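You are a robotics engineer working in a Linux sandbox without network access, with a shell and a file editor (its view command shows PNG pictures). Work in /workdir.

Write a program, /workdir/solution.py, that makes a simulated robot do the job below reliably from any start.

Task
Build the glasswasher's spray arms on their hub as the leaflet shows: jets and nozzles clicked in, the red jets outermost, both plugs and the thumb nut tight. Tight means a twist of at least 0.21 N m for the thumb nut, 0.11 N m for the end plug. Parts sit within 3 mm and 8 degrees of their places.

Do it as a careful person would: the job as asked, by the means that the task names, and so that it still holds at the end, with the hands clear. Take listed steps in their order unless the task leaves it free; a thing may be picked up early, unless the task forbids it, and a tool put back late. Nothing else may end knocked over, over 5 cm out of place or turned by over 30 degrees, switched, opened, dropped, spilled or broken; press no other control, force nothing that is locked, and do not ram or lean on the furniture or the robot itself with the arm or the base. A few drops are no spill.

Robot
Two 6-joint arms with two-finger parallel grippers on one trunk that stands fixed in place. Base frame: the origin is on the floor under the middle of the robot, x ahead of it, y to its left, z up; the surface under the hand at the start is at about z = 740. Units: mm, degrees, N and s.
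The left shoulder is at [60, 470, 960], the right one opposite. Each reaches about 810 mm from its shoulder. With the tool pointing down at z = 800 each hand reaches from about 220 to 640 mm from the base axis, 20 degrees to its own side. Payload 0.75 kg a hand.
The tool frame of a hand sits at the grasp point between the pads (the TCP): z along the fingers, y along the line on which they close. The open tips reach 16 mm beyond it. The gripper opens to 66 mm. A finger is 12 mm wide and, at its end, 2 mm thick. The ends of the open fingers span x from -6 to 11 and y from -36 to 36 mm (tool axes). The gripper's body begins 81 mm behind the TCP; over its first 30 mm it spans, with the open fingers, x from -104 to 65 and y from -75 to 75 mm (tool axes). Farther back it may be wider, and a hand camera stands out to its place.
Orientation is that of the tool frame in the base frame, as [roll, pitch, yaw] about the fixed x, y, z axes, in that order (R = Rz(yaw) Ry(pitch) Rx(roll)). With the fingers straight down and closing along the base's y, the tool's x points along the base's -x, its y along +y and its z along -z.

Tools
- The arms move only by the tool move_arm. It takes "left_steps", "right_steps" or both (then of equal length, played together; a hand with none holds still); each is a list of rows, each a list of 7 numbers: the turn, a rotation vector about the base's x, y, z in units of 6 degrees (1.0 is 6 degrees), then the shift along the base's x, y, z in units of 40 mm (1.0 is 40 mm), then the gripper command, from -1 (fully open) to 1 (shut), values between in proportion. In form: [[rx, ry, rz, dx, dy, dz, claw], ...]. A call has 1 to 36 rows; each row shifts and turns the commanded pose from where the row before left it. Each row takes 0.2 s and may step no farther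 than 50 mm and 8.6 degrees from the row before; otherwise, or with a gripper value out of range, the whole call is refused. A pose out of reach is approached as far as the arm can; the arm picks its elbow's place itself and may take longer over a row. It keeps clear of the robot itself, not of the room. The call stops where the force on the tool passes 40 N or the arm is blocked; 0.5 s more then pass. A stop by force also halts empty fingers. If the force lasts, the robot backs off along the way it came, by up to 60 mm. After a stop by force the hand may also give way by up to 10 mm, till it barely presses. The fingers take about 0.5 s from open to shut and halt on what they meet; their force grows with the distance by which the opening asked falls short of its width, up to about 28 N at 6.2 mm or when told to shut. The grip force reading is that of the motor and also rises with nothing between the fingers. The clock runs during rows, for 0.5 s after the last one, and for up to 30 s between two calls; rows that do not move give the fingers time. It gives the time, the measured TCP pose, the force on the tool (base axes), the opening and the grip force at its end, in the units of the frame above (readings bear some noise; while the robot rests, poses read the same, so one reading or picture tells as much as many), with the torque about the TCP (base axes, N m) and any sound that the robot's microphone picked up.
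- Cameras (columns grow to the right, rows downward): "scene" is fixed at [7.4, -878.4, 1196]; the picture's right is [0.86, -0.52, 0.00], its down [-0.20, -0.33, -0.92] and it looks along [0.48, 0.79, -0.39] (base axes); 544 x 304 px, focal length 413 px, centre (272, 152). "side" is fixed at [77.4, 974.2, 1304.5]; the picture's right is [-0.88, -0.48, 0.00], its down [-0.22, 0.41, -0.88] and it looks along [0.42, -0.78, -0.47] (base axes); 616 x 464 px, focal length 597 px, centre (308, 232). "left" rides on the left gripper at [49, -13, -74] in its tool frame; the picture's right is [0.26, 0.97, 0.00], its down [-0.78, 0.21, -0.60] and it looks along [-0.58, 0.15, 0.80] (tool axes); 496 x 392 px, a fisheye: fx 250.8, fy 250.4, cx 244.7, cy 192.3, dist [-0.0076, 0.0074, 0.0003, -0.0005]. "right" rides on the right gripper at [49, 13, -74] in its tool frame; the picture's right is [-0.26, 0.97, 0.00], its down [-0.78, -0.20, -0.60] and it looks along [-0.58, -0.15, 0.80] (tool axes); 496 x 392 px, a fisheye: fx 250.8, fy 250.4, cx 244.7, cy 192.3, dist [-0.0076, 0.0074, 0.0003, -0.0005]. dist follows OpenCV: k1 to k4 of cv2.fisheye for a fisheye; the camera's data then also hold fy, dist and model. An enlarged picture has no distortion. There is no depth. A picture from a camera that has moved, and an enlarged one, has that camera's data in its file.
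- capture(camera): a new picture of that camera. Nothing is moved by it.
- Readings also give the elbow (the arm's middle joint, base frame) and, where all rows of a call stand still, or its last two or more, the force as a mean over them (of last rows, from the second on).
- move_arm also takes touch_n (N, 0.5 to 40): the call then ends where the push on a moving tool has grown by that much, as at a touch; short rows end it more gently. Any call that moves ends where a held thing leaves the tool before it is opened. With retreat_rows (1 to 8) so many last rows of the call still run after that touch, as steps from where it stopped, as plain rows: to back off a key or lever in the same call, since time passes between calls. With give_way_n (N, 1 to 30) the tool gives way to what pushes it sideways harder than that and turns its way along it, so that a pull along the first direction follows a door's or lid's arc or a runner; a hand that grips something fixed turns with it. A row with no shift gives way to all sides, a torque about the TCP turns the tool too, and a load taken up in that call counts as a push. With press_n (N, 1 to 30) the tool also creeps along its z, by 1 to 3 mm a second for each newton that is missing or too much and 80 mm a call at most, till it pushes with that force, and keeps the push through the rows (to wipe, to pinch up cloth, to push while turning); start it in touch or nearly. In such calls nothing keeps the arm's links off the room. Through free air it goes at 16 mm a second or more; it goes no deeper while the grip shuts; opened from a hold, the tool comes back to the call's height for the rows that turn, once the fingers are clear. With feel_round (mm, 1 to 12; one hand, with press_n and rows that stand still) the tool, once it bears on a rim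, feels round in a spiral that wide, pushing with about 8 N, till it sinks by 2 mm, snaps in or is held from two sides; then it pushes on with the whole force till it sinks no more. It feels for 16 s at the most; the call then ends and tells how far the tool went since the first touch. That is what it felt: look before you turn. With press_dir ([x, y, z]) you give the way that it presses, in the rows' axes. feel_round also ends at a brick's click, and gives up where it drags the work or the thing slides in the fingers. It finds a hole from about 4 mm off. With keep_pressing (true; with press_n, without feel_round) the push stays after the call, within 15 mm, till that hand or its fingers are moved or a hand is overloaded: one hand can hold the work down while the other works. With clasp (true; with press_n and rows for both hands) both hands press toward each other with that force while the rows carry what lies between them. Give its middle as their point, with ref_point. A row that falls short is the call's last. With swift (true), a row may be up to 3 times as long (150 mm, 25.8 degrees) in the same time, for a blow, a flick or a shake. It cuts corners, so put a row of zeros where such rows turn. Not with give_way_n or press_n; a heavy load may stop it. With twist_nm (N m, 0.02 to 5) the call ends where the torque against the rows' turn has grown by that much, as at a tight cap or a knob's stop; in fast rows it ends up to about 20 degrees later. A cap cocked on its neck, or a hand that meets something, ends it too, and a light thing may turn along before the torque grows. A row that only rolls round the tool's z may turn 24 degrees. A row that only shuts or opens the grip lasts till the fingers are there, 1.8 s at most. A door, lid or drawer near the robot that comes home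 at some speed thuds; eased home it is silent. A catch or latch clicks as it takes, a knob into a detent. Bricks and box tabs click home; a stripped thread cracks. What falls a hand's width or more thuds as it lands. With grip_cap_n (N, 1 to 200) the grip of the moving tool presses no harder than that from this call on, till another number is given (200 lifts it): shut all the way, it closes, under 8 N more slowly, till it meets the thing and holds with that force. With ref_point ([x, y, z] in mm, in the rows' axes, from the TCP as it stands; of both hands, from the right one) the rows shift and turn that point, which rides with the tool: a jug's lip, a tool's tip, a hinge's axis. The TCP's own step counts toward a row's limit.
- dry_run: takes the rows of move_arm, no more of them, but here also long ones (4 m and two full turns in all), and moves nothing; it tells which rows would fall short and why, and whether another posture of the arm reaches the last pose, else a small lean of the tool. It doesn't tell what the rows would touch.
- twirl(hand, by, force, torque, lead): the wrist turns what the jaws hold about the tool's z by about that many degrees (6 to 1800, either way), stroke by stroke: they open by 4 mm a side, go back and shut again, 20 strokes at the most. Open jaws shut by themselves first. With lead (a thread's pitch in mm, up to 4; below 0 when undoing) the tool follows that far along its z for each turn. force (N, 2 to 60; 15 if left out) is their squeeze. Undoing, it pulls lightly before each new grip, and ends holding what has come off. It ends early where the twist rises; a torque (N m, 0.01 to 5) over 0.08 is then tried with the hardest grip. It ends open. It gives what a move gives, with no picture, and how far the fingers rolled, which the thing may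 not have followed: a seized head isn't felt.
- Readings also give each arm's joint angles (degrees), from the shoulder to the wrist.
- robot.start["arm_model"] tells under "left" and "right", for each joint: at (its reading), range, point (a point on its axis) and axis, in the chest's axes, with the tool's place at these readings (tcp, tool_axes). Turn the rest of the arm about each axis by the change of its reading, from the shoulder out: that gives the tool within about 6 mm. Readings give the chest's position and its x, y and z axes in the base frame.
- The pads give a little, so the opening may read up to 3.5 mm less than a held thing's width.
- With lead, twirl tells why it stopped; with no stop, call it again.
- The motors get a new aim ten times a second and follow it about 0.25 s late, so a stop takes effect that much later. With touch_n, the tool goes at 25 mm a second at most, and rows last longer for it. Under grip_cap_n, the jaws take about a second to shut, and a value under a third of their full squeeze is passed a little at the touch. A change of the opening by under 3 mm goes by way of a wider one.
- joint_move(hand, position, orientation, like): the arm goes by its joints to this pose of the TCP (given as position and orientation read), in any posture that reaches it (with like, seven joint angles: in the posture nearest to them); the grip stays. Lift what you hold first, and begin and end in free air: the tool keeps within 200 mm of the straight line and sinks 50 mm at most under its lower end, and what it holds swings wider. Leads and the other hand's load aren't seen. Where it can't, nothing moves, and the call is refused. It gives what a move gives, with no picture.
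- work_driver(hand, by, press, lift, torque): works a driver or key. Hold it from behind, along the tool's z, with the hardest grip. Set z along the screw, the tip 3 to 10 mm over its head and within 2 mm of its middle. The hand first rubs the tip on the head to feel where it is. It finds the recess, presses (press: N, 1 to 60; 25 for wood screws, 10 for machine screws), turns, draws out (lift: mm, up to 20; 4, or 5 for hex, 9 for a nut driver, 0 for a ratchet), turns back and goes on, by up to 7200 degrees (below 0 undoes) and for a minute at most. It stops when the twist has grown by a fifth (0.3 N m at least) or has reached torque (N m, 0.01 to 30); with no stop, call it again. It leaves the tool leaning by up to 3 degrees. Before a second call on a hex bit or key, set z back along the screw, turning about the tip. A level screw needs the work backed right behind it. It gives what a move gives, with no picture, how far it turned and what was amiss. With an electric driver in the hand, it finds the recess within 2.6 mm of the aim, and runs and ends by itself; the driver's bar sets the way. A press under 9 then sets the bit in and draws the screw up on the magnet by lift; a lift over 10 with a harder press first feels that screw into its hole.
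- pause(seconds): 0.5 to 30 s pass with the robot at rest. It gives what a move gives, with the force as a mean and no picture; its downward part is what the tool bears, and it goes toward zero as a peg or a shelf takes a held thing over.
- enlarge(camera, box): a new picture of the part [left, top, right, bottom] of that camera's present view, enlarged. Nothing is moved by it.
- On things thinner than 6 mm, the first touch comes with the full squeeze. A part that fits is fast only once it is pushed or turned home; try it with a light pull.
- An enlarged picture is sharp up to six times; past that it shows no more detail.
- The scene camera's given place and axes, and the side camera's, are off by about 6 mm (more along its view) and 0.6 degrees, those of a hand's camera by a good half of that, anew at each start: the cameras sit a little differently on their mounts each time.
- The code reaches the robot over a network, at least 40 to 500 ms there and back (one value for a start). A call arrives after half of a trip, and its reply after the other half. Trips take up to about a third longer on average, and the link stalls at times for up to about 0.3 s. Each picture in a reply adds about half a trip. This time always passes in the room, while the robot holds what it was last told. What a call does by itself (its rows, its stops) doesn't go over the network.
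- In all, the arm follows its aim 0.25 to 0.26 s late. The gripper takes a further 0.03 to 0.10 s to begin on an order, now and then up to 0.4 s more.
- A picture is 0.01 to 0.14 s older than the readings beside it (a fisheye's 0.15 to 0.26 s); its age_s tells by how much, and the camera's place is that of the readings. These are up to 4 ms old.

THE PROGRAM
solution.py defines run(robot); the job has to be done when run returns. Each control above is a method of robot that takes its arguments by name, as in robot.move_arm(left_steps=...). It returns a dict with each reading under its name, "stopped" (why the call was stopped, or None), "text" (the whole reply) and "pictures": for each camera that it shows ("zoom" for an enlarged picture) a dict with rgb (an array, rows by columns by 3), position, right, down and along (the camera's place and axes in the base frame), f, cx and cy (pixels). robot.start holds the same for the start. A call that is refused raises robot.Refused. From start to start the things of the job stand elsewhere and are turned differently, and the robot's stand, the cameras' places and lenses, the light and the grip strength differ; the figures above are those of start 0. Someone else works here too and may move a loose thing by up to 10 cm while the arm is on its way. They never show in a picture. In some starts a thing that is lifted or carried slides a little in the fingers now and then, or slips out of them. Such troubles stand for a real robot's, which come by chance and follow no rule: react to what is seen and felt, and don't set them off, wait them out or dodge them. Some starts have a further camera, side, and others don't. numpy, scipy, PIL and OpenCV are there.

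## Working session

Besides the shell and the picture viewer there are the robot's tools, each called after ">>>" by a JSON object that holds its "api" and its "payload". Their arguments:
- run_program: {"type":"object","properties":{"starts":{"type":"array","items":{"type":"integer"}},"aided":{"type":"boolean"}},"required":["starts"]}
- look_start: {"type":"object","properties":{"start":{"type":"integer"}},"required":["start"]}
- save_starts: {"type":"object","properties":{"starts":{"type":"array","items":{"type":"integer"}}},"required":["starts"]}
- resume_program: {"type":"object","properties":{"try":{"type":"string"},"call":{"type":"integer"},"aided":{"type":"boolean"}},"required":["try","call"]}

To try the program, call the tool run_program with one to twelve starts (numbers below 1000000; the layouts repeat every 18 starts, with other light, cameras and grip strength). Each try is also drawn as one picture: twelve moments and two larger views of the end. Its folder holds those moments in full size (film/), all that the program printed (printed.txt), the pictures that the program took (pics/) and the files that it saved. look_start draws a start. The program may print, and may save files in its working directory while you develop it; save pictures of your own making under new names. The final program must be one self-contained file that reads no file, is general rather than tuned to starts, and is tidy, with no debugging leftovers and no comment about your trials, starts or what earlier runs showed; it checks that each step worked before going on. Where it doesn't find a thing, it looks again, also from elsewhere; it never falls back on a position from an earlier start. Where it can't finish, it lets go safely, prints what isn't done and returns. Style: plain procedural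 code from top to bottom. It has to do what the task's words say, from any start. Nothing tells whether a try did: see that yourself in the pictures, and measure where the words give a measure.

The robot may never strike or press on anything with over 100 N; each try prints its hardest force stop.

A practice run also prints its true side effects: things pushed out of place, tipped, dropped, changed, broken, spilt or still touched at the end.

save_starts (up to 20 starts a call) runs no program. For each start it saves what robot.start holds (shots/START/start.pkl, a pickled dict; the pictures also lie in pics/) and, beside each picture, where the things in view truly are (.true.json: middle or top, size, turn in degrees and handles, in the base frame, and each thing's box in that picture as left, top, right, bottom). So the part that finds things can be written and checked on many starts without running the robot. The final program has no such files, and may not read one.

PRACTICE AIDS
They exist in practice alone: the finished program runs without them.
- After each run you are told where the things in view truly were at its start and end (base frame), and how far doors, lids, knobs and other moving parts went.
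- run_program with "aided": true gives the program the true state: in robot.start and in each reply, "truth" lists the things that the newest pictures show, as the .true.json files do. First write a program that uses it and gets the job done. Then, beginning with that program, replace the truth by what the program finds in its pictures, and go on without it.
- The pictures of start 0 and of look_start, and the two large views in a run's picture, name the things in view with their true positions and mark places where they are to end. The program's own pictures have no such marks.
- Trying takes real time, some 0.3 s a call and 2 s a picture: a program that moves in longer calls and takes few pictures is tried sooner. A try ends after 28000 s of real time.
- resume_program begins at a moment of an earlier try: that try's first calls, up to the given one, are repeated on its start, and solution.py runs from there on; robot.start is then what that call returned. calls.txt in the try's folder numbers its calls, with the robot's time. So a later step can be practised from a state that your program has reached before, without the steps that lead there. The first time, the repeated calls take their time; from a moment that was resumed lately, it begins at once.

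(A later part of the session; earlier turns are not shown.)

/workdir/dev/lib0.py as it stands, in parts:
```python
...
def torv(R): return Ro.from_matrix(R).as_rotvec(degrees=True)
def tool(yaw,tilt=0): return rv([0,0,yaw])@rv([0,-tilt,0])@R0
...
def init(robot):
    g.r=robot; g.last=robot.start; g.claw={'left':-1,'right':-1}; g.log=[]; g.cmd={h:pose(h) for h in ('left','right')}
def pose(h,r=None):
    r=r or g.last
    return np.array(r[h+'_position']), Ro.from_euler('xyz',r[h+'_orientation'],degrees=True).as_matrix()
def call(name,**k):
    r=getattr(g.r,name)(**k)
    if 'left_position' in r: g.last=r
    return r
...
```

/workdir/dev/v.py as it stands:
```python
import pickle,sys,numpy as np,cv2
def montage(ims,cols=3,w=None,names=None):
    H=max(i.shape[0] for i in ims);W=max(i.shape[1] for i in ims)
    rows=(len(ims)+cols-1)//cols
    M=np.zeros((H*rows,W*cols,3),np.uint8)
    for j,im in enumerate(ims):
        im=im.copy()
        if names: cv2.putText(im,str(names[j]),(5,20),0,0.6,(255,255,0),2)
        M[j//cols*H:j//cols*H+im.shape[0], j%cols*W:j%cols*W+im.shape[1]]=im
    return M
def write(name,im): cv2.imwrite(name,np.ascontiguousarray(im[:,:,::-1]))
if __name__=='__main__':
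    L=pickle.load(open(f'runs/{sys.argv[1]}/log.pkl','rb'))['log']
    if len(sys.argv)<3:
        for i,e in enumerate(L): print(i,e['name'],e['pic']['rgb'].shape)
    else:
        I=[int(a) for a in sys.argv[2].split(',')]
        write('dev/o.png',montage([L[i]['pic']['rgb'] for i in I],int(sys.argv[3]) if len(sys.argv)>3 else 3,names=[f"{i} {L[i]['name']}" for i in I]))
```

View /workdir/dev/o1.png

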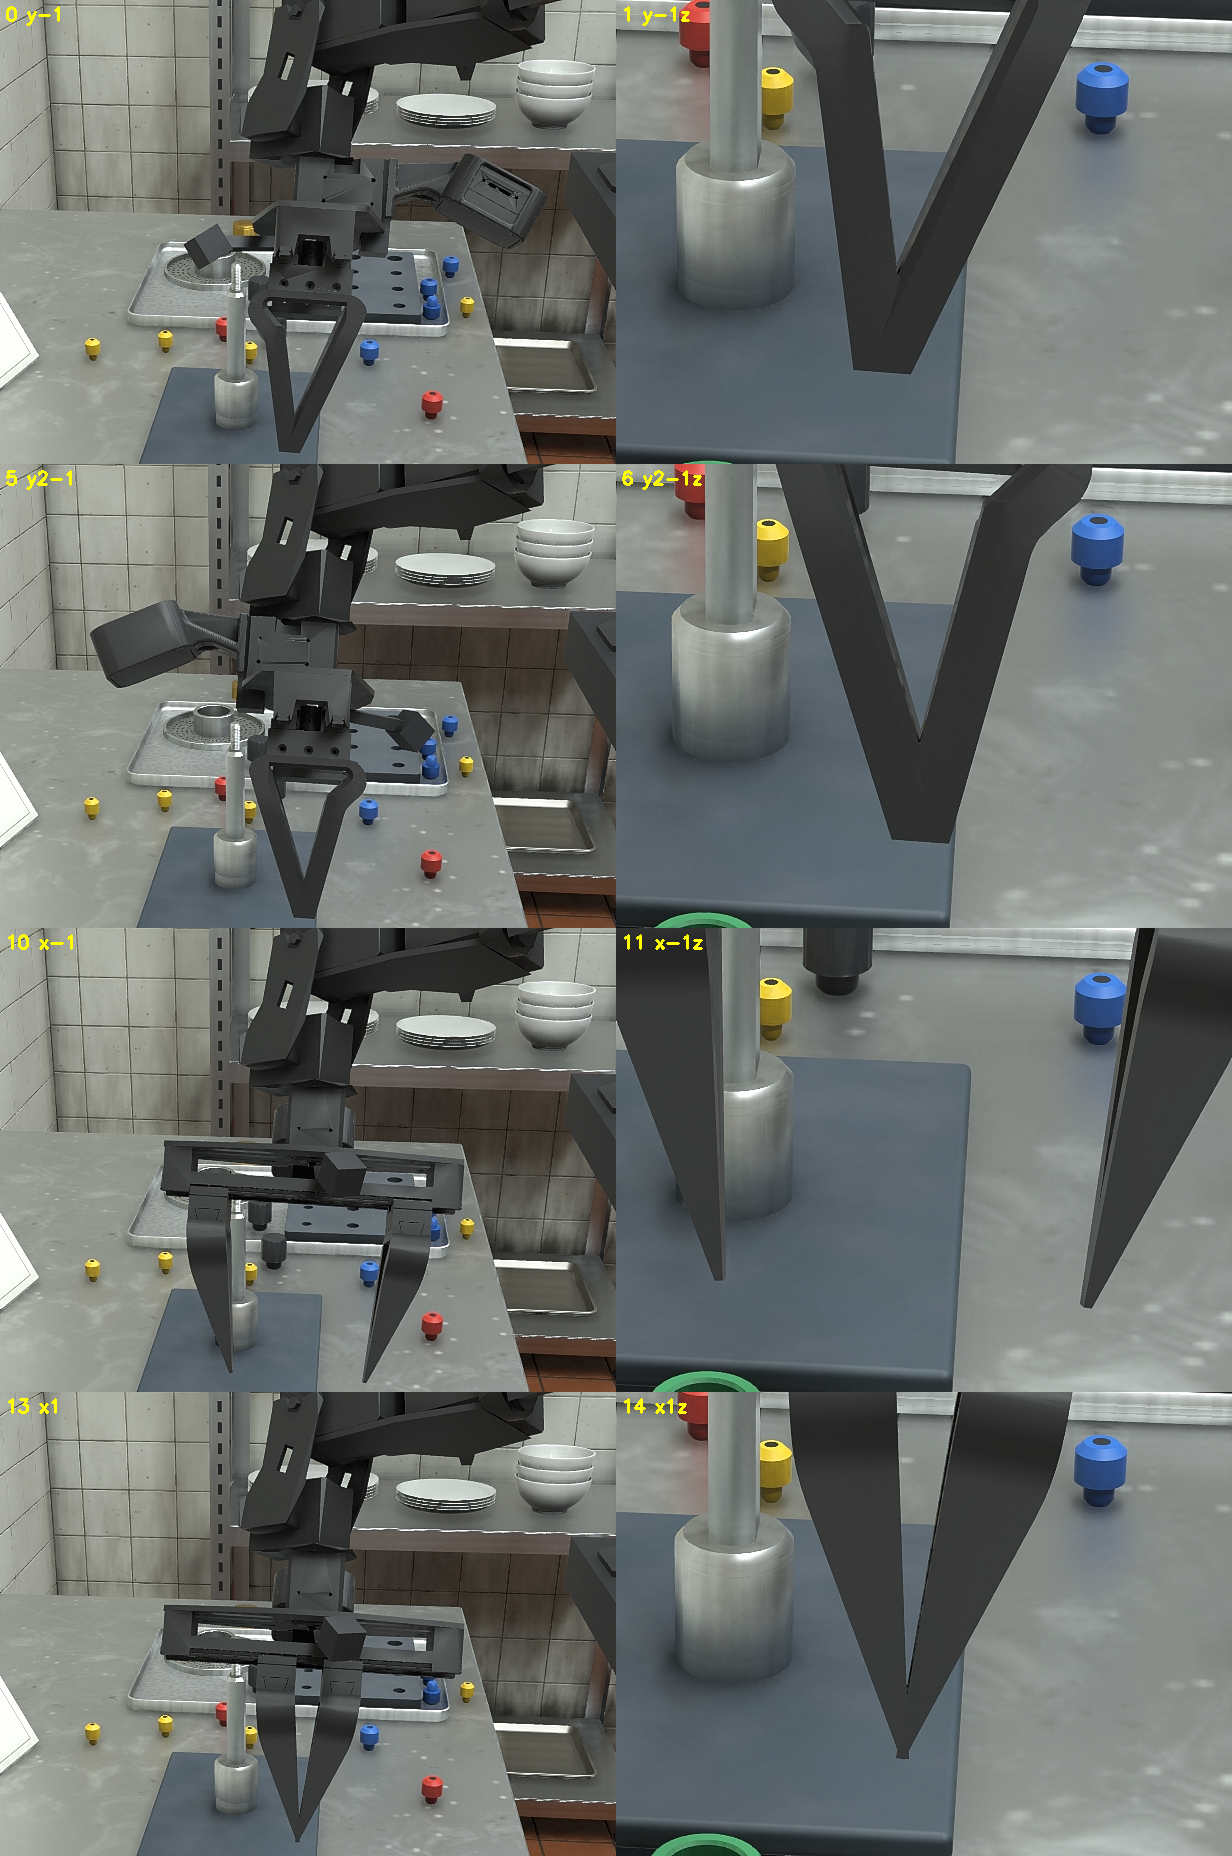

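View /workdir/dev/o.png

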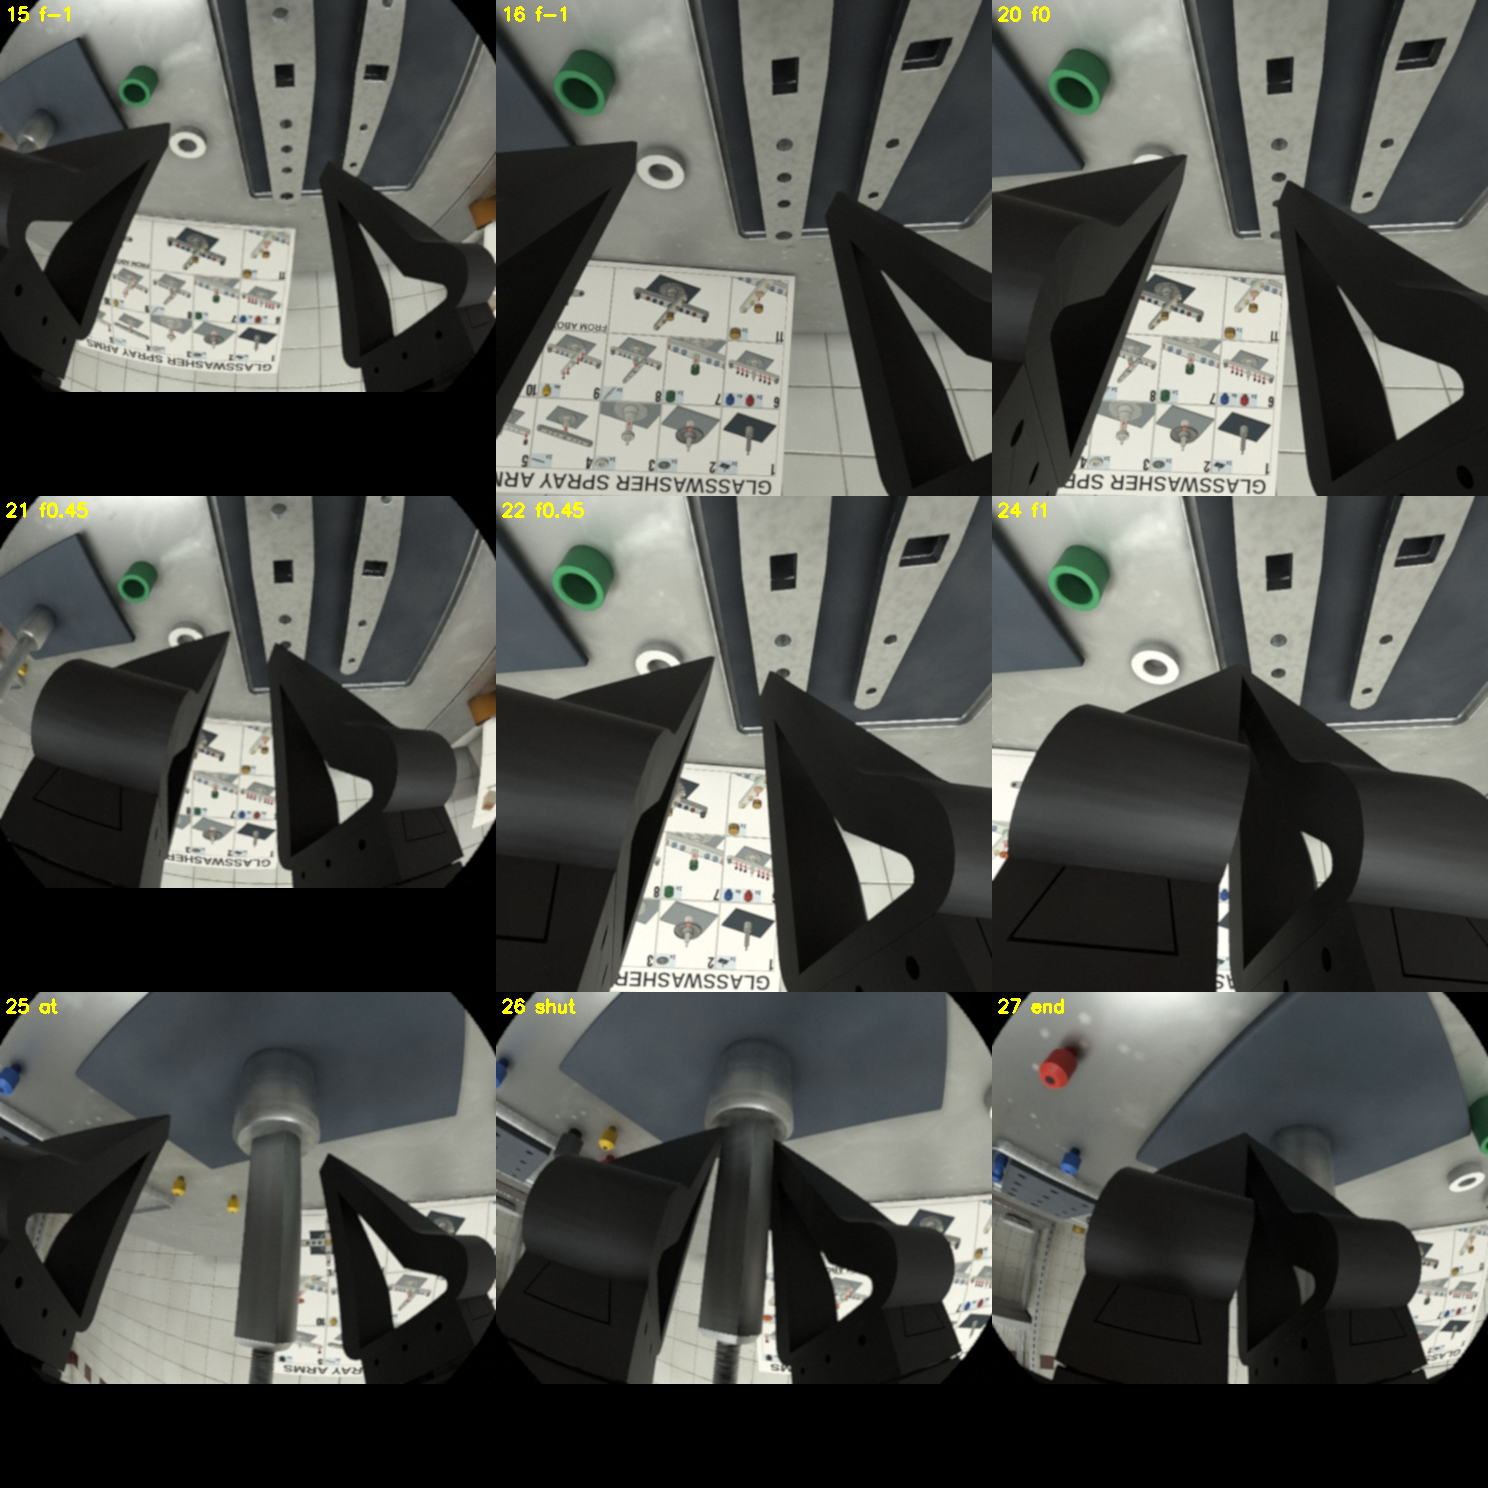

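```bash
cd /workdir; cat dev/e4.py; cat dev/ba.py; python3 - <<'E'
import json,glob,pickle
s=pickle.load(open('shots/4/start.pkl','rb'))
print(s.keys()); print(s['text'][:1500]); print(s['arm_model']['left'])
print({k:(v if k!='rgb' else v.shape) for k,v in s['pictures']['left'].items()})
names={}
for f in glob.glob('shots/4/pics/*.true.json'):
    d=json.load(open(f))
    for t in (d if isinstance(d,list) else d.get('things',[])): names[t['name']]=t
for n,t in names.items(): print(t)
E
```

```text
M=[]
def note(h,tag):
    M.append(dict(h=h,tag=tag,cmd=g.cmd[h],read={k:v for k,v in g.last.items() if k not in('pictures','truth','text')}))
def both(T,still=1):
    rows={}
    D={h:(np.array(T[h][0])-g.cmd[h][0],torv(T[h][1]@g.cmd[h][1].T)) for h in T}
    n=int(max(max(1,np.ceil(np.linalg.norm(d)/35),np.ceil(np.linalg.norm(w)/8)) for d,w in D.values()))
    for h,(d,w) in D.items():
        rows[h+'_steps']=[[float(x) for x in [*(w/n/6),*(d/n/40),g.claw[h]]]]*n+[[0,0,0,0,0,0,g.claw[h]]]*still
        g.cmd[h]=(np.array(T[h][0],float),T[h][1])
    r=call('move_arm',**rows)
    if r['stopped']:
        print(r['stopped'])
        for h in T: g.cmd[h]=pose(h)
def run(robot):
    init(robot)
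    rng=np.random.default_rng(1)
    both({'left':([380,330,1000],tool(0)),'right':([380,-330,1000],tool(0))})
    for i in range(14):
        T={}
        for h,s in (('left',1),('right',-1)):
            while 1:
                p=np.array([rng.uniform(300,560),s*rng.uniform(190,480),rng.uniform(920,1020)])
                R=tool(-s*rng.uniform(-30,80),rng.uniform(-15,35))
                W=p-200*R[:,2]-[60,s*470,960]
                if np.linalg.norm(W)<585 and np.linalg.norm(W[:2])>260: break
            T[h]=(p,R)
        both(T)
        for h in T: note(h,'big'); cap(h,h)
        if i%2==0:
            for k in range(3):
                both({h:(T[h][0]+rng.normal(0,7,3),rv(rng.normal(0,1.5,3))@T[h][1]) for h in T})
                for h in T:
                    note(h,'small')
                    if i in (0,4): cap(h,h)
    pickle.dump(M,open('M.pkl','wb'))
    save()
from kin import *
import pickle,cv2,sys
from scipy.optimize import least_squares
from scipy.sparse import lil_matrix
K=np.array([-0.0076,0.0074,0.0003,-0.0005])
def projc(Y):
    r=np.hypot(Y[:,0],Y[:,1])+1e-9; th=np.arctan2(r,Y[:,2]); k=K
    td=th*(1+k[0]*th**2+k[1]*th**4+k[2]*th**6+k[3]*th**8)
    return np.c_[244.7+250.8*td*Y[:,0]/r,192.3+250.4*td*Y[:,1]/r]
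def rays(U):
    x=(U[:,0]-244.7)/250.8;y=(U[:,1]-192.3)/250.4; td=np.hypot(x,y)+1e-9; th=td.copy()
    for _ in range(4): th=td/(1+K[0]*th**2+K[1]*th**4+K[2]*th**6+K[3]*th**8)
    return np.c_[np.sin(th)*x/td,np.sin(th)*y/td,np.cos(th)]
run=sys.argv[1]
L=pickle.load(open(f'../runs/{run}/log.pkl','rb'))['log']
sift=cv2.SIFT_create(contrastThreshold=0.02)
C=[];F=[];TX=[]
for h in ('left','right'):
    st=np.array([cv2.cvtColor(e['pic']['rgb'],cv2.COLOR_RGB2GRAY) for e in L if e['name']==h])
    mask=cv2.erode((np.percentile(st,80,axis=0)>70).astype(np.uint8),np.ones((9,9)))
    for e in L:
        if e['name']==h: e['mask']=mask
for e in L:
    p=e['pic']; Rc=np.c_[p['right'],p['down'],p['along']]
    T=[t for t in e['truth'] if 'box' in t and max(t['size'][:2])<45 and min(t['box'])>0 and t['box'][2]<495 and t['box'][3]<391]
    X=np.array([t['centre'] for t in T]).reshape(-1,3); U=np.array([[(t['box'][0]+t['box'][2])/2-.5,(t['box'][1]+t['box'][3])/2-.5] for t in T]).reshape(-1,2)
    TX.append((X,U))
    f=lambda x:np.r_[(projc((X-p['position']-x[3:])@rv(x[:3])@Rc)-U).ravel(),x[3:]/10,x[:3]/5]
    x=least_squares(f,np.zeros(6),loss='soft_l1').x
    C.append((rv(x[:3])@Rc,p['position']+x[3:],len(T)))
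    g=cv2.resize(cv2.cvtColor(p['rgb'],cv2.COLOR_RGB2GRAY),None,fx=1,fy=1)
    kp,d=sift.detectAndCompute(g,e['mask']); d=np.sqrt(d/d.sum(1,keepdims=True))
    F.append((np.array([k.pt for k in kp])-0.25,d))
n=len(L); par={}
def find(a):
    while par.setdefault(a,a)!=a: a=par[a]
    return a
bf=cv2.BFMatcher()
for i in range(n):
    for j in range(i):
        m=[a for a,b in bf.knnMatch(F[i][1],F[j][1],k=2) if a.distance<0.72*b.distance]
        if len(m)<12: continue
        a=np.array([x.queryIdx for x in m]);b=np.array([x.trainIdx for x in m])
        ra,rb=rays(F[i][0][a]),rays(F[j][0][b])
        ok=(ra[:,2]>.3)&(rb[:,2]>.3)
        if ok.sum()<12: continue
        a,b,ra,rb=a[ok],b[ok],ra[ok],rb[ok]
        E,inl=cv2.findEssentialMat(ra[:,:2]/ra[:,2:],rb[:,:2]/rb[:,2:],np.eye(3),cv2.RANSAC,0.999,0.003)
        if inl is None or inl.sum()<12: continue
        for k in np.flatnonzero(inl.ravel()): par[find((i,a[k]))]=find((j,b[k]))
tr={}
for a in list(par): tr.setdefault(find(a),[]).append(a)
P=[];obs=[]
for t in tr.values():
    if len(t)<3 or len({a for a,b in t})<len(t): continue
    D=np.array([C[i][0]@rays(F[i][0][k][None])[0] for i,k in t]); O=np.array([C[i][1] for i,k in t])
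    if np.ptp(D,axis=0).max()<0.08: continue
    A=np.eye(3)-D[:,:,None]*D[:,None]; X=np.linalg.solve(A.sum(0),np.einsum('nij,nj->i',A,O))
    v=X-O; c=(v*D).sum(1)/np.linalg.norm(v,axis=1)
    if c.min()<np.cos(np.radians(3)) or np.linalg.norm(v,axis=1).max()>2000: continue
    for i,k in t: obs.append((i,len(P),*F[i][0][k]))
    P.append(X)
P=np.array(P);obs=np.array(obs); ci=obs[:,0].astype(int);pi=obs[:,1].astype(int);U=obs[:,2:]
Rc=np.array([c[0] for c in C]);Oc=np.array([c[1] for c in C])
tX=np.vstack([t[0] for t in TX]);tU=np.vstack([t[1] for t in TX]);tc=np.concatenate([[i]*len(t[0]) for i,t in enumerate(TX)]).astype(int)
def lin(X,ci,U):
    v=X-Oc[ci]; Y=np.einsum('ni,nij->nj',v,Rc[ci]); u=projc(Y)
    J=np.stack([(projc(Y+1e-3*np.eye(3)[k])-u)/1e-3 for k in range(3)],2)@Rc[ci].transpose(0,2,1)
    Jw=np.cross(J,v[:,None,:])
    return u-U,np.concatenate([Jw,-J],2),J
for it in range(25):
    r,Jc,Jp=lin(P[pi],ci,U); s=max(0.3,4*0.7**it); w=1/(1+(r**2).sum(1)/s**2)
    Hc=np.zeros((n,6,6));gc=np.zeros((n,6));Hp=np.zeros((len(P),3,3))+1e-7*np.eye(3);gp=np.zeros((len(P),3));W=np.zeros((n,6,len(P),3))
    np.add.at(Hc,ci,np.einsum('n,nki,nkj->nij',w,Jc,Jc));np.add.at(gc,ci,np.einsum('n,nki,nk->ni',w,Jc,r))
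    np.add.at(Hp,pi,np.einsum('n,nki,nkj->nij',w,Jp,Jp));np.add.at(gp,pi,np.einsum('n,nki,nk->ni',w,Jp,r))
    W[ci,:,pi,:]=np.einsum('n,nki,nkj->nij',w,Jc,Jp)
    r2,J2,_=lin(tX,tc,tU); w2=0.1/(1+(r2**2).sum(1))
    np.add.at(Hc,tc,np.einsum('n,nki,nkj->nij',w2,J2,J2));np.add.at(gc,tc,np.einsum('n,nki,nk->ni',w2,J2,r2))
    Hi=np.linalg.inv(Hp); W=W.reshape(n*6,len(P),3); WH=np.einsum('apk,pkl->apl',W,Hi)
    from scipy.linalg import block_diag
    Sm=block_diag(*Hc)-WH.reshape(n*6,-1)@W.reshape(n*6,-1).T+np.diag(np.tile([1,1,1,1e-4,1e-4,1e-4],n))
    dc=-np.linalg.solve(Sm,gc.ravel()-WH.reshape(n*6,-1)@gp.ravel()); dp=-np.einsum('pij,pj->pi',Hi,gp+np.einsum('apk,a->pk',W,dc))
    dc=dc.reshape(n,6); P=P+dp; Oc=Oc+dc[:,3:]; Rc=Ro.from_rotvec(dc[:,:3]).as_matrix()@Rc
sd=np.sqrt(np.diag(np.linalg.inv(Sm))).reshape(n,6)*0.25
print(run,len(P),'pts',len(obs),'obs; med res',np.median(np.linalg.norm(r,axis=1)),'truth',np.median(np.linalg.norm(r2,axis=1)),'per cam',np.bincount(ci,w>.3,n))
pickle.dump(dict(R=Rc,O=Oc,P=P,sd=sd,cnt=np.bincount(ci,w>.3,n),L=[dict(name=e['name'],read=e['read'],pic={k:v for k,v in e['pic'].items() if k!='rgb'}) for e in L]),open(f'ba_{run}.pkl','wb'))
dict_keys(['stopped', 'text', 'time', 'left_position', 'left_orientation', 'left_force', 'left_moment', 'left_opening', 'left_gripper_force', 'left_joint angles', 'left_elbow', 'right_position', 'right_orientation', 'right_force', 'right_moment', 'right_opening', 'right_gripper_force', 'right_joint angles', 'right_elbow', 'chest position', 'chest axes', 'pictures', 'arm_model'])
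time: 0.0
left_position: [388.7, 261.5, 1006.7]
left_orientation: [179.2, -0.9, 179.8]
left_force: [0.1, 0.0, 0.0]
left_moment: [-0.03, -0.02, 0.03]
left_opening: 66.0
left_gripper_force: 0.0
left_joint angles: [32.4, 7.2, 0.0, 91.2, -0.1, 82.8, 32.2]
left_elbow: [142.1, 418.0, 1250.0]
right_position: [282.6, -51.6, 1038.8]
right_orientation: [-178.8, -0.7, -179.6]
right_force: [0.6, 0.0, -0.6]
right_moment: [0.01, -0.03, 0.01]
right_opening: 66.0
right_gripper_force: 0.1
right_joint angles: [61.9, 24.9, 0.0, 59.0, 0.1, 97.4, 61.5]
right_elbow: [144.9, -311.1, 1206.9]
chest position: [-0.0, -0.1, 960.1]
chest axes: [[1.0, 0.0004, 0.0], [-0.0004, 1.0, 0.0], [0.0, 0.0, 1.0]]
{'at': [32.44, 7.24, 0.0, 91.16, -0.14, 82.82, 32.22], 'range': [[-175.0, 175.0], [-104.0, 70.0], [0.0, 0.0], [2.0, 178.0], [-175.0, 175.0], [-105.0, 126.0], [-175.0, 175.0]], 'point': [[60.0, 470.0, -48.0], [60.0, 470.0, 0.0], [60.0, 470.0, 0.0], [141.8, 418.0, 290.1], [308.8, 311.9, 260.9], [392.2, 258.8, 246.3], [390.5, 260.2, 141.5]], 'axis': [[0.0, 0.0, -1.0], [0.5365, 0.8439, 0.0], [0.0, 0.0, 0.0], [0.5365, 0.8439, 0.0], [-0.8349, 0.5307, 0.1461], [0.5367, 0.8437, 0.0023], [0.0167, -0.0134, 0.9998]], 'slides': [False, False, False, False, False, False, False], 'tcp': [389.0, 261.5, 46.6], 'tool_axes': [[-0.9999, 0.0033, 0.0159], [0.0035, 0.9999, 0.0133], [-0.0159, 0.0134, -0.9998]]}
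{'position': array([ 341.1,  248. , 1080.8]), 'right': array([-0.2524,  0.9674,  0.0176]), 'down': array([0.786 , 0.1945, 0.5869]), 'along': array([ 0.5643,  0.1619, -0.8095]), 'f': 250.8, 'cx': 244.7, 'cy': 192.3, 'fy': 250.4, 'dist': array([-0.0076,  0.0074,  0.0003, -0.0005]), 'model': 'fisheye', 'age_s': 0.182, 'rgb': (392, 496, 3)}
{'name': 'spray arm hub', 'centre': [501.0, 55.0, 816.0], 'size': [200.0, 140.0, 152.0], 'yaw': -92.0, 'tilt': 0, 'foot_top_z': [740.0, 892.0], 'box': [17, 43, 154, 139]}
{'name': 'scrap screen', 'centre': [555.0, -320.0, 757.0], 'size': [117.0, 117.0, 26.0], 'yaw': -90.0, 'tilt': 0, 'foot_top_z': [744.0, 770.0], 'box': [-36, 124, -31, 131]}
{'name': 'bearing ring', 'centre': [667.0, 342.0, 754.0], 'size': [40.0, 40.0, 12.0], 'yaw': -31.0, 'tilt': 0, 'foot_top_z': [748.0, 760.0], 'box': [238, 205, 260, 225]}
{'name': 'wash arm', 'centre': [645.0, 62.0, 751.0], 'size': [360.0, 46.0, 22.0], 'yaw': -89.0, 'tilt': 0, 'foot_top_z': [740.0, 762.0], 'box': [71, 181, 196, 209]}
{'name': 'spacer sleeve', 'centre': [400.0, 354.0, 761.0], 'size': [30.0, 30.0, 26.0], 'yaw': 5.0, 'tilt': 0, 'foot_top_z': [748.0, 774.0], 'box': [286, 60, 315, 88]}
{'name': 'rinse arm', 'centre': [478.0, 509.0, 756.0], 'size': [36.0, 280.0, 16.0], 'yaw': 81.0, 'tilt': 0, 'foot_top_z': [748.0, 764.0], 'box': [334, 56, 429, 179]}
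{'name': 'thrust washer', 'centre': [345.0, 129.0, 744.0], 'size': [30.0, 30.0, 8.0], 'yaw': -180.0, 'tilt': 0, 'foot_top_z': [740.0, 748.0], 'box': [115, -5, 147, 24]}
{'name': 'thumb nut', 'centre': [406.0, -116.0, 750.0], 'size': [32.0, 32.0, 20.0], 'yaw': 36.0, 'tilt': 0, 'foot_top_z': [740.0, 760.0], 'box': [-18, 46, 13, 83]}
{'name': 'wash jet', 'centre': [398.0, 53.0, 751.0], 'size': [18.0, 18.0, 23.0], 'yaw': 64.0, 'tilt': 0, 'foot_top_z': [740.0, 763.0], 'box': [66, 41, 86, 61]}
{'name': 'drive jet', 'centre': [271.0, -335.0, 751.0], 'size': [18.0, 18.0, 23.0], 'yaw': -29.0, 'tilt': 0, 'foot_top_z': [740.0, 763.0]}
{'name': 'end plug', 'centre': [352.0, -132.0, 752.0], 'size': [25.0, 25.0, 32.0], 'yaw': -170.0, 'tilt': 90, 'foot_top_z': [738.0, 767.0], 'box': [-14, 19, 4, 44]}
```

```bash
cd /workdir
mkdir -p dev/src; cat > dev/e6.py <<'E'
L1,L2,L3=305.94,300.,200.
S={'left':np.array([60,470,960.]),'right':np.array([60,-470,960.])}
def Rz(a): c,s=np.cos(a),np.sin(a); return np.array([[c,-s,0],[s,c,0],[0,0,1]])
def Ry(a): c,s=np.cos(a),np.sin(a); return np.array([[c,0,s],[0,1,0],[-s,0,c]])
def fk(h,q):
    a=np.radians(q); A=Rz(a[0]); b=a[1]+a[2]
    R=A@Ry(b)@Rz(a[3])@Ry(a[4])@Rz(a[5])
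    return S[h]+A@[L1*np.sin(a[1])+L2*np.sin(b),0,L1*np.cos(a[1])+L2*np.cos(b)]+L3*R[:,2],R
def ik(h,p,R):
    W=p-L3*R[:,2]-S[h]; a1=np.arctan2(W[1],W[0]); r=np.hypot(W[0],W[1]); d=np.hypot(r,W[2])
    a3=np.arccos(np.clip((d*d-L1*L1-L2*L2)/(2*L1*L2),-1,1))
    a2=np.arctan2(r,W[2])-np.arctan2(L2*np.sin(a3),L1+L2*np.cos(a3))
    M=(Rz(a1)@Ry(a2+a3)).T@R
    return np.degrees([a1,a2,a3,np.arctan2(M[1,2],M[0,2]),np.arccos(M[2,2]),np.arctan2(M[2,1],-M[2,0])])
HH=('left','right'); Q={}; M=[]
def jm(h,p,R):
    r=call('joint_move',hand=h,position=[float(x) for x in p],orientation=[float(x) for x in Ro.from_matrix(R).as_euler('xyz',degrees=True)]); Q[h]=ik(h,np.array(p,float),R)
def play(paths,tag,**k):
    rows={}
    for h,qs in paths.items():
        rows[h+'_steps']=[]; p,R=fk(h,Q[h])
        for q in qs:
            p2,R2=fk(h,q); rows[h+'_steps'].append([float(x) for x in [*torv(R2@R.T)/6,*(p2-p)/40,-1]]); p,R=p2,R2
        Q[h]=np.array(qs[-1])
    r=call('move_arm',**rows,**k)
    for h in paths: M.append(dict(h=h,tag=tag,cmd=Q[h].copy(),q=ik(h,*pose(h)),F=r[h+'_force'],M=r[h+'_moment'],t=r['time'],stopped=r['stopped'],j=r[h+'_joint angles']))
def line(T,tag,n,ease=False):
    s=np.arange(1,n+1)/n
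    if ease: s=s*s*(3-2*s)
    play({h:[Q[h]+(T[h]-Q[h])*x for x in s] for h in T},tag)
def run(robot):
    init(robot)
    for h,s in zip(HH,(1,-1)): jm(h,[400,s*400,950],tool(0))
    rng=np.random.default_rng(2)
    P=[(400,420,950,0,0),(300,330,830,-30,0),(620,440,830,0,0),(500,420,830,60,0),(730,450,850,0,40),(560,480,840,-70,30),(430,450,830,100,20),(520,400,850,0,-30)]
    for x,y,z,yaw,t in P:
        T={h:ik(h,np.array([x,s*y,z+20.]),tool(s*yaw,t)) for h,s in zip(HH,(1,-1))}
        line(T,'big',22,True)
        d=np.array([2,2,-2.5,2,2,2.])
        line({h:T[h]+d for h in T},'+',6)
        line({h:T[h]-d*.3 for h in T},'-',6)
        if x in (400,620):
            for i in range(4): line({h:Q[h]-d*.06 for h in T},'s-',1)
            for i in range(10): line({h:Q[h]+d*.1 for h in T},'s+',1)
            for i in range(2): line({h:Q[h]+d*.5 for h in T},'b+',1)
            line({h:Q[h] for h in T},'still',10)
    pickle.dump(M,open('M.pkl','wb'))
E
cat dev/lib0.py dev/e6.py > solution.py
```

```text
(no output)
```

>>> {"api": "run_program", "payload": {"starts": [0,1,2]}}

```text
start 0: the program crashed; ended at 86 s after 55 calls; force stops 0; side effects: none; picture: runs/011_start0/film.png
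truly, at the start (base frame, mm): spray arm hub middle [501.0, 114.0, 816.0], turned 77.0 degrees; scrap screen middle [551.0, -278.0, 757.0], turned -90.0 degrees; bearing ring middle [695.0, 560.0, 746.0], turned -22.0 degrees; wash arm middle [509.0, 306.0, 759.0], turned -1.0 degrees; spacer sleeve middle [344.0, 477.0, 761.0], turned -119.0 degrees; rinse arm middle [511.0, 381.0, 756.0], turned -91.0 degrees; thrust washer middle [339.0, 149.0, 744.0], turned 96.0 degrees; thumb nut middle [268.0, -390.0, 750.0], turned 133.0 degrees; wash jet middle [581.0, -59.0, 751.0], turned 150.0 degrees; wash jet middle [322.0, -77.0, 751.0], turned -138.0 degrees; wash jet middle [276.0, 37.0, 751.0], turned 13.0 degrees; wash jet middle [321.0, 4.0, 751.0], turned 120.0 degrees; drive jet middle [481.0, -471.0, 751.0], turned -5.0 degrees; drive jet middle [599.0, -106.0, 751.0], turned -171.0 degrees; end plug middle [414.0, -117.0, 756.0], turned 150.0 degrees; end plug middle [522.0, -437.0, 756.0], turned 15.0 degrees
truly, at the end (base frame, mm): spray arm hub middle [501.0, 114.0, 816.0], turned 77.0 degrees; scrap screen middle [551.0, -278.0, 757.0], turned -90.0 degrees; bearing ring middle [695.0, 560.0, 746.0], turned -22.0 degrees; wash arm middle [509.0, 306.0, 759.0], turned -1.0 degrees; spacer sleeve middle [344.0, 477.0, 761.0], turned -119.0 degrees; rinse arm middle [511.0, 381.0, 756.0], turned -91.0 degrees; thrust washer middle [339.0, 149.0, 744.0], turned 96.0 degrees; thumb nut middle [268.0, -390.0, 750.0], turned 133.0 degrees; wash jet middle [581.0, -59.0, 751.0], turned 150.0 degrees; wash jet middle [322.0, -77.0, 751.0], turned -138.0 degrees; wash jet middle [276.0, 37.0, 751.0], turned 13.0 degrees; wash jet middle [321.0, 4.0, 751.0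], turned 120.0 degrees; drive jet middle [481.0, -471.0, 751.0], turned -5.0 degrees; drive jet middle [599.0, -106.0, 751.0], turned -171.0 degrees; end plug middle [414.0, -117.0, 756.0], turned 150.0 degrees; end plug middle [522.0, -437.0, 756.0], turned 15.0 degrees
Traceback (most recent call last):
  File "solution.py", line 80, in run
    line(T,'big',22,True)
    ~~~~^^^^^^^^^^^^^^^^^
  File "solution.py", line 72, in line
    play({h:[Q[h]+(T[h]-Q[h])*x for x in s] for h in T},tag)
    ~~~~^^^^^^^^^^^^^^^^^^^^^^^^^^^^^^^^^^^^^^^^^^^^^^^^^^^^
  File "solution.py", line 67, in play
    r=call('move_arm',**rows,**k)
  File "solution.py", line 16, in call
    r=getattr(g.r,name)(**k)
Refused: row 6 steps farther than a row can; nothing moved

start 1: the program crashed; ended at 86 s after 55 calls; force stops 0; side effects: none; picture: runs/011_start1/film.png
truly, at the start (base frame, mm): spray arm hub middle [545.0, 0.0, 816.0], turned -90.0 degrees; scrap screen middle [605.0, -370.0, 757.0], turned -90.0 degrees; bearing ring middle [623.0, 161.0, 746.0], turned 68.0 degrees; wash arm middle [540.0, 265.0, 759.0], turned 0.0 degrees; spacer sleeve middle [539.0, 140.0, 753.0], turned -57.0 degrees; rinse arm middle [540.0, 340.0, 756.0], turned -90.0 degrees; thrust washer middle [339.0, 200.0, 744.0], turned 75.0 degrees; thumb nut middle [582.0, -507.0, 750.0], turned 11.0 degrees; wash jet middle [367.0, -259.0, 755.0], turned 58.0 degrees; wash jet middle [432.0, -148.0, 751.0], turned 72.0 degrees; wash jet middle [337.0, -393.0, 751.0], turned 15.0 degrees; wash jet middle [367.0, -309.0, 755.0], turned 89.0 degrees; drive jet middle [575.0, -191.0, 751.0], turned -94.0 degrees; drive jet middle [379.0, -45.0, 751.0], turned 122.0 degrees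; end plug middle [525.0, -183.0, 756.0], turned 77.0 degrees; end plug middle [546.0, -271.0, 760.0], turned -11.0 degrees
truly, at the end (base frame, mm): spray arm hub middle [545.0, 0.0, 816.0], turned -90.0 degrees; scrap screen middle [605.0, -370.0, 757.0], turned -90.0 degrees; bearing ring middle [623.0, 161.0, 746.0], turned 68.0 degrees; wash arm middle [540.0, 265.0, 759.0], turned 0.0 degrees; spacer sleeve middle [539.0, 140.0, 753.0], turned -57.0 degrees; rinse arm middle [540.0, 340.0, 756.0], turned -90.0 degrees; thrust washer middle [339.0, 200.0, 744.0], turned 75.0 degrees; thumb nut middle [582.0, -507.0, 750.0], turned 11.0 degrees; wash jet middle [367.0, -259.0, 755.0], turned 58.0 degrees; wash jet middle [432.0, -148.0, 751.0], turned 72.0 degrees; wash jet middle [337.0, -393.0, 751.0], turned 15.0 degrees; wash jet middle [367.0, -309.0, 755.0], turned 89.0 degrees; drive jet middle [575.0, -191.0, 751.0], turned -94.0 degrees; drive jet middle [379.0, -45.0, 751.0], turned 122.0 degrees; end plug middle [525.0, -183.0, 756.0], turned 77.0 degrees; end plug middle [546.0, -271.0, 760.0], turned -11.0 degrees
Traceback (most recent call last):
  File "solution.py", line 80, in run
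    line(T,'big',22,True)
    ~~~~^^^^^^^^^^^^^^^^^
  File "solution.py", line 72, in line
    play({h:[Q[h]+(T[h]-Q[h])*x for x in s] for h in T},tag)
    ~~~~^^^^^^^^^^^^^^^^^^^^^^^^^^^^^^^^^^^^^^^^^^^^^^^^^^^^
  File "solution.py", line 67, in play
    r=call('move_arm',**rows,**k)
  File "solution.py", line 16, in call
    r=getattr(g.r,name)(**k)
Refused: row 6 steps farther than a row can; nothing moved

start 2: the program crashed; ended at 95 s after 55 calls; force stops 0; side effects: none; picture: runs/011_start2/film.png
truly, at the start (base frame, mm): spray arm hub middle [557.0, -203.0, 816.0], turned 8.0 degrees; scrap screen middle [555.0, -520.0, 757.0], turned -90.0 degrees; bearing ring middle [465.0, 20.0, 746.0], turned -133.0 degrees; wash arm middle [490.0, 115.0, 759.0], turned 0.0 degrees; spacer sleeve middle [574.0, 253.0, 761.0], turned 111.0 degrees; rinse arm middle [490.0, 190.0, 756.0], turned -90.0 degrees; thrust washer middle [392.0, 352.0, 744.0], turned 5.0 degrees; thumb nut middle [358.0, -336.0, 750.0], turned 18.0 degrees; wash jet middle [663.0, -351.0, 751.0], turned -156.0 degrees; wash jet middle [316.0, -114.0, 751.0], turned -143.0 degrees; wash jet middle [287.0, -400.0, 751.0], turned 2.0 degrees; wash jet middle [362.0, -667.0, 751.0], turned -152.0 degrees; drive jet middle [643.0, -402.0, 751.0], turned -15.0 degrees; drive jet middle [549.0, -334.0, 751.0], turned 127.0 degrees; end plug middle [316.0, -648.0, 756.0], turned 168.0 degrees; end plug middle [495.0, -404.0, 760.0], turned -77.0 degrees
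truly, at the end (base frame, mm): spray arm hub middle [557.0, -203.0, 816.0], turned 8.0 degrees; scrap screen middle [555.0, -520.0, 757.0], turned -90.0 degrees; bearing ring middle [465.0, 20.0, 746.0], turned -133.0 degrees; wash arm middle [490.0, 115.0, 759.0], turned 0.0 degrees; spacer sleeve middle [574.0, 253.0, 761.0], turned 111.0 degrees; rinse arm middle [490.0, 190.0, 756.0], turned -90.0 degrees; thrust washer middle [392.0, 352.0, 744.0], turned 5.0 degrees; thumb nut middle [358.0, -336.0, 750.0], turned 18.0 degrees; wash jet middle [663.0, -351.0, 751.0], turned -156.0 degrees; wash jet middle [316.0, -114.0, 751.0], turned -143.0 degrees; wash jet middle [287.0, -400.0, 751.0], turned 2.0 degrees; wash jet middle [362.0, -667.0, 751.0], turned -152.0 degrees; drive jet middle [643.0, -402.0, 751.0], turned -15.0 degrees; drive jet middle [549.0, -334.0, 751.0], turned 127.0 degrees; end plug middle [316.0, -648.0, 756.0], turned 168.0 degrees; end plug middle [495.0, -404.0, 760.0], turned -77.0 degrees
Traceback (most recent call last):
  File "solution.py", line 80, in run
    line(T,'big',22,True)
    ~~~~^^^^^^^^^^^^^^^^^
  File "solution.py", line 72, in line
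    play({h:[Q[h]+(T[h]-Q[h])*x for x in s] for h in T},tag)
    ~~~~^^^^^^^^^^^^^^^^^^^^^^^^^^^^^^^^^^^^^^^^^^^^^^^^^^^^
  File "solution.py", line 67, in play
    r=call('move_arm',**rows,**k)
  File "solution.py", line 16, in call
    r=getattr(g.r,name)(**k)
Refused: row 6 steps farther than a row can; nothing moved
```

>>> {"api": "run_program", "payload": {"starts": [0,2], "aided": true}}

```text
start 0: the program ran to its end; ended at 126 s after 60 calls; force stops 0; side effects: none; picture: runs/012_start0/film.png
truly, at the start (base frame, mm): spray arm hub middle [501.0, 114.0, 816.0], turned 77.0 degrees; scrap screen middle [551.0, -278.0, 757.0], turned -90.0 degrees; bearing ring middle [695.0, 560.0, 746.0], turned -22.0 degrees; wash arm middle [509.0, 306.0, 759.0], turned -1.0 degrees; spacer sleeve middle [344.0, 477.0, 761.0], turned -119.0 degrees; rinse arm middle [511.0, 381.0, 756.0], turned -91.0 degrees; thrust washer middle [339.0, 149.0, 744.0], turned 96.0 degrees; thumb nut middle [268.0, -390.0, 750.0], turned 133.0 degrees; wash jet middle [581.0, -59.0, 751.0], turned 150.0 degrees; wash jet middle [322.0, -77.0, 751.0], turned -138.0 degrees; wash jet middle [276.0, 37.0, 751.0], turned 13.0 degrees; wash jet middle [321.0, 4.0, 751.0], turned 120.0 degrees; drive jet middle [481.0, -471.0, 751.0], turned -5.0 degrees; drive jet middle [599.0, -106.0, 751.0], turned -171.0 degrees; end plug middle [414.0, -117.0, 756.0], turned 150.0 degrees; end plug middle [522.0, -437.0, 756.0], turned 15.0 degrees
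truly, at the end (base frame, mm): spray arm hub middle [501.0, 114.0, 816.0], turned 77.0 degrees; scrap screen middle [551.0, -278.0, 757.0], turned -90.0 degrees; bearing ring middle [695.0, 560.0, 746.0], turned -22.0 degrees; wash arm middle [509.0, 306.0, 759.0], turned -1.0 degrees; spacer sleeve middle [344.0, 477.0, 761.0], turned -119.0 degrees; rinse arm middle [511.0, 381.0, 756.0], turned -91.0 degrees; thrust washer middle [339.0, 149.0, 744.0], turned 96.0 degrees; thumb nut middle [268.0, -390.0, 750.0], turned 133.0 degrees; wash jet middle [581.0, -59.0, 751.0], turned 150.0 degrees; wash jet middle [322.0, -77.0, 751.0], turned -138.0 degrees; wash jet middle [276.0, 37.0, 751.0], turned 13.0 degrees; wash jet middle [321.0, 4.0, 751.0], turned 120.0 degrees; drive jet middle [481.0, -471.0, 751.0], turned -5.0 degrees; drive jet middle [599.0, -106.0, 751.0], turned -171.0 degrees; end plug middle [414.0, -117.0, 756.0], turned 150.0 degrees; end plug middle [522.0, -437.0, 756.0], turned 15.0 degrees

start 2: the program ran to its end; ended at 136 s after 60 calls; force stops 0; side effects: none; picture: runs/012_start2/film.png
truly, at the start (base frame, mm): spray arm hub middle [557.0, -203.0, 816.0], turned 8.0 degrees; scrap screen middle [555.0, -520.0, 757.0], turned -90.0 degrees; bearing ring middle [465.0, 20.0, 746.0], turned -133.0 degrees; wash arm middle [490.0, 115.0, 759.0], turned 0.0 degrees; spacer sleeve middle [574.0, 253.0, 761.0], turned 111.0 degrees; rinse arm middle [490.0, 190.0, 756.0], turned -90.0 degrees; thrust washer middle [392.0, 352.0, 744.0], turned 5.0 degrees; thumb nut middle [358.0, -336.0, 750.0], turned 18.0 degrees; wash jet middle [663.0, -351.0, 751.0], turned -156.0 degrees; wash jet middle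 [316.0, -114.0, 751.0], turned -143.0 degrees; wash jet middle [287.0, -400.0, 751.0], turned 2.0 degrees; wash jet middle [362.0, -667.0, 751.0], turned -152.0 degrees; drive jet middle [643.0, -402.0, 751.0], turned -15.0 degrees; drive jet middle [549.0, -334.0, 751.0], turned 127.0 degrees; end plug middle [316.0, -648.0, 756.0], turned 168.0 degrees; end plug middle [495.0, -404.0, 760.0], turned -77.0 degrees
truly, at the end (base frame, mm): spray arm hub middle [557.0, -203.0, 816.0], turned 8.0 degrees; scrap screen middle [555.0, -520.0, 757.0], turned -90.0 degrees; bearing ring middle [465.0, 20.0, 746.0], turned -133.0 degrees; wash arm middle [490.0, 115.0, 759.0], turned 0.0 degrees; spacer sleeve middle [574.0, 253.0, 761.0], turned 111.0 degrees; rinse arm middle [490.0, 190.0, 756.0], turned -90.0 degrees; thrust washer middle [392.0, 352.0, 744.0], turned 5.0 degrees; thumb nut middle [358.0, -336.0, 750.0], turned 18.0 degrees; wash jet middle [663.0, -351.0, 751.0], turned -156.0 degrees; wash jet middle [316.0, -114.0, 751.0], turned -143.0 degrees; wash jet middle [287.0, -400.0, 751.0], turned 2.0 degrees; wash jet middle [362.0, -667.0, 751.0], turned -152.0 degrees; drive jet middle [643.0, -402.0, 751.0], turned -15.0 degrees; drive jet middle [549.0, -334.0, 751.0], turned 127.0 degrees; end plug middle [316.0, -648.0, 756.0], turned 168.0 degrees; end plug middle [495.0, -404.0, 760.0], turned -77.0 degrees
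```

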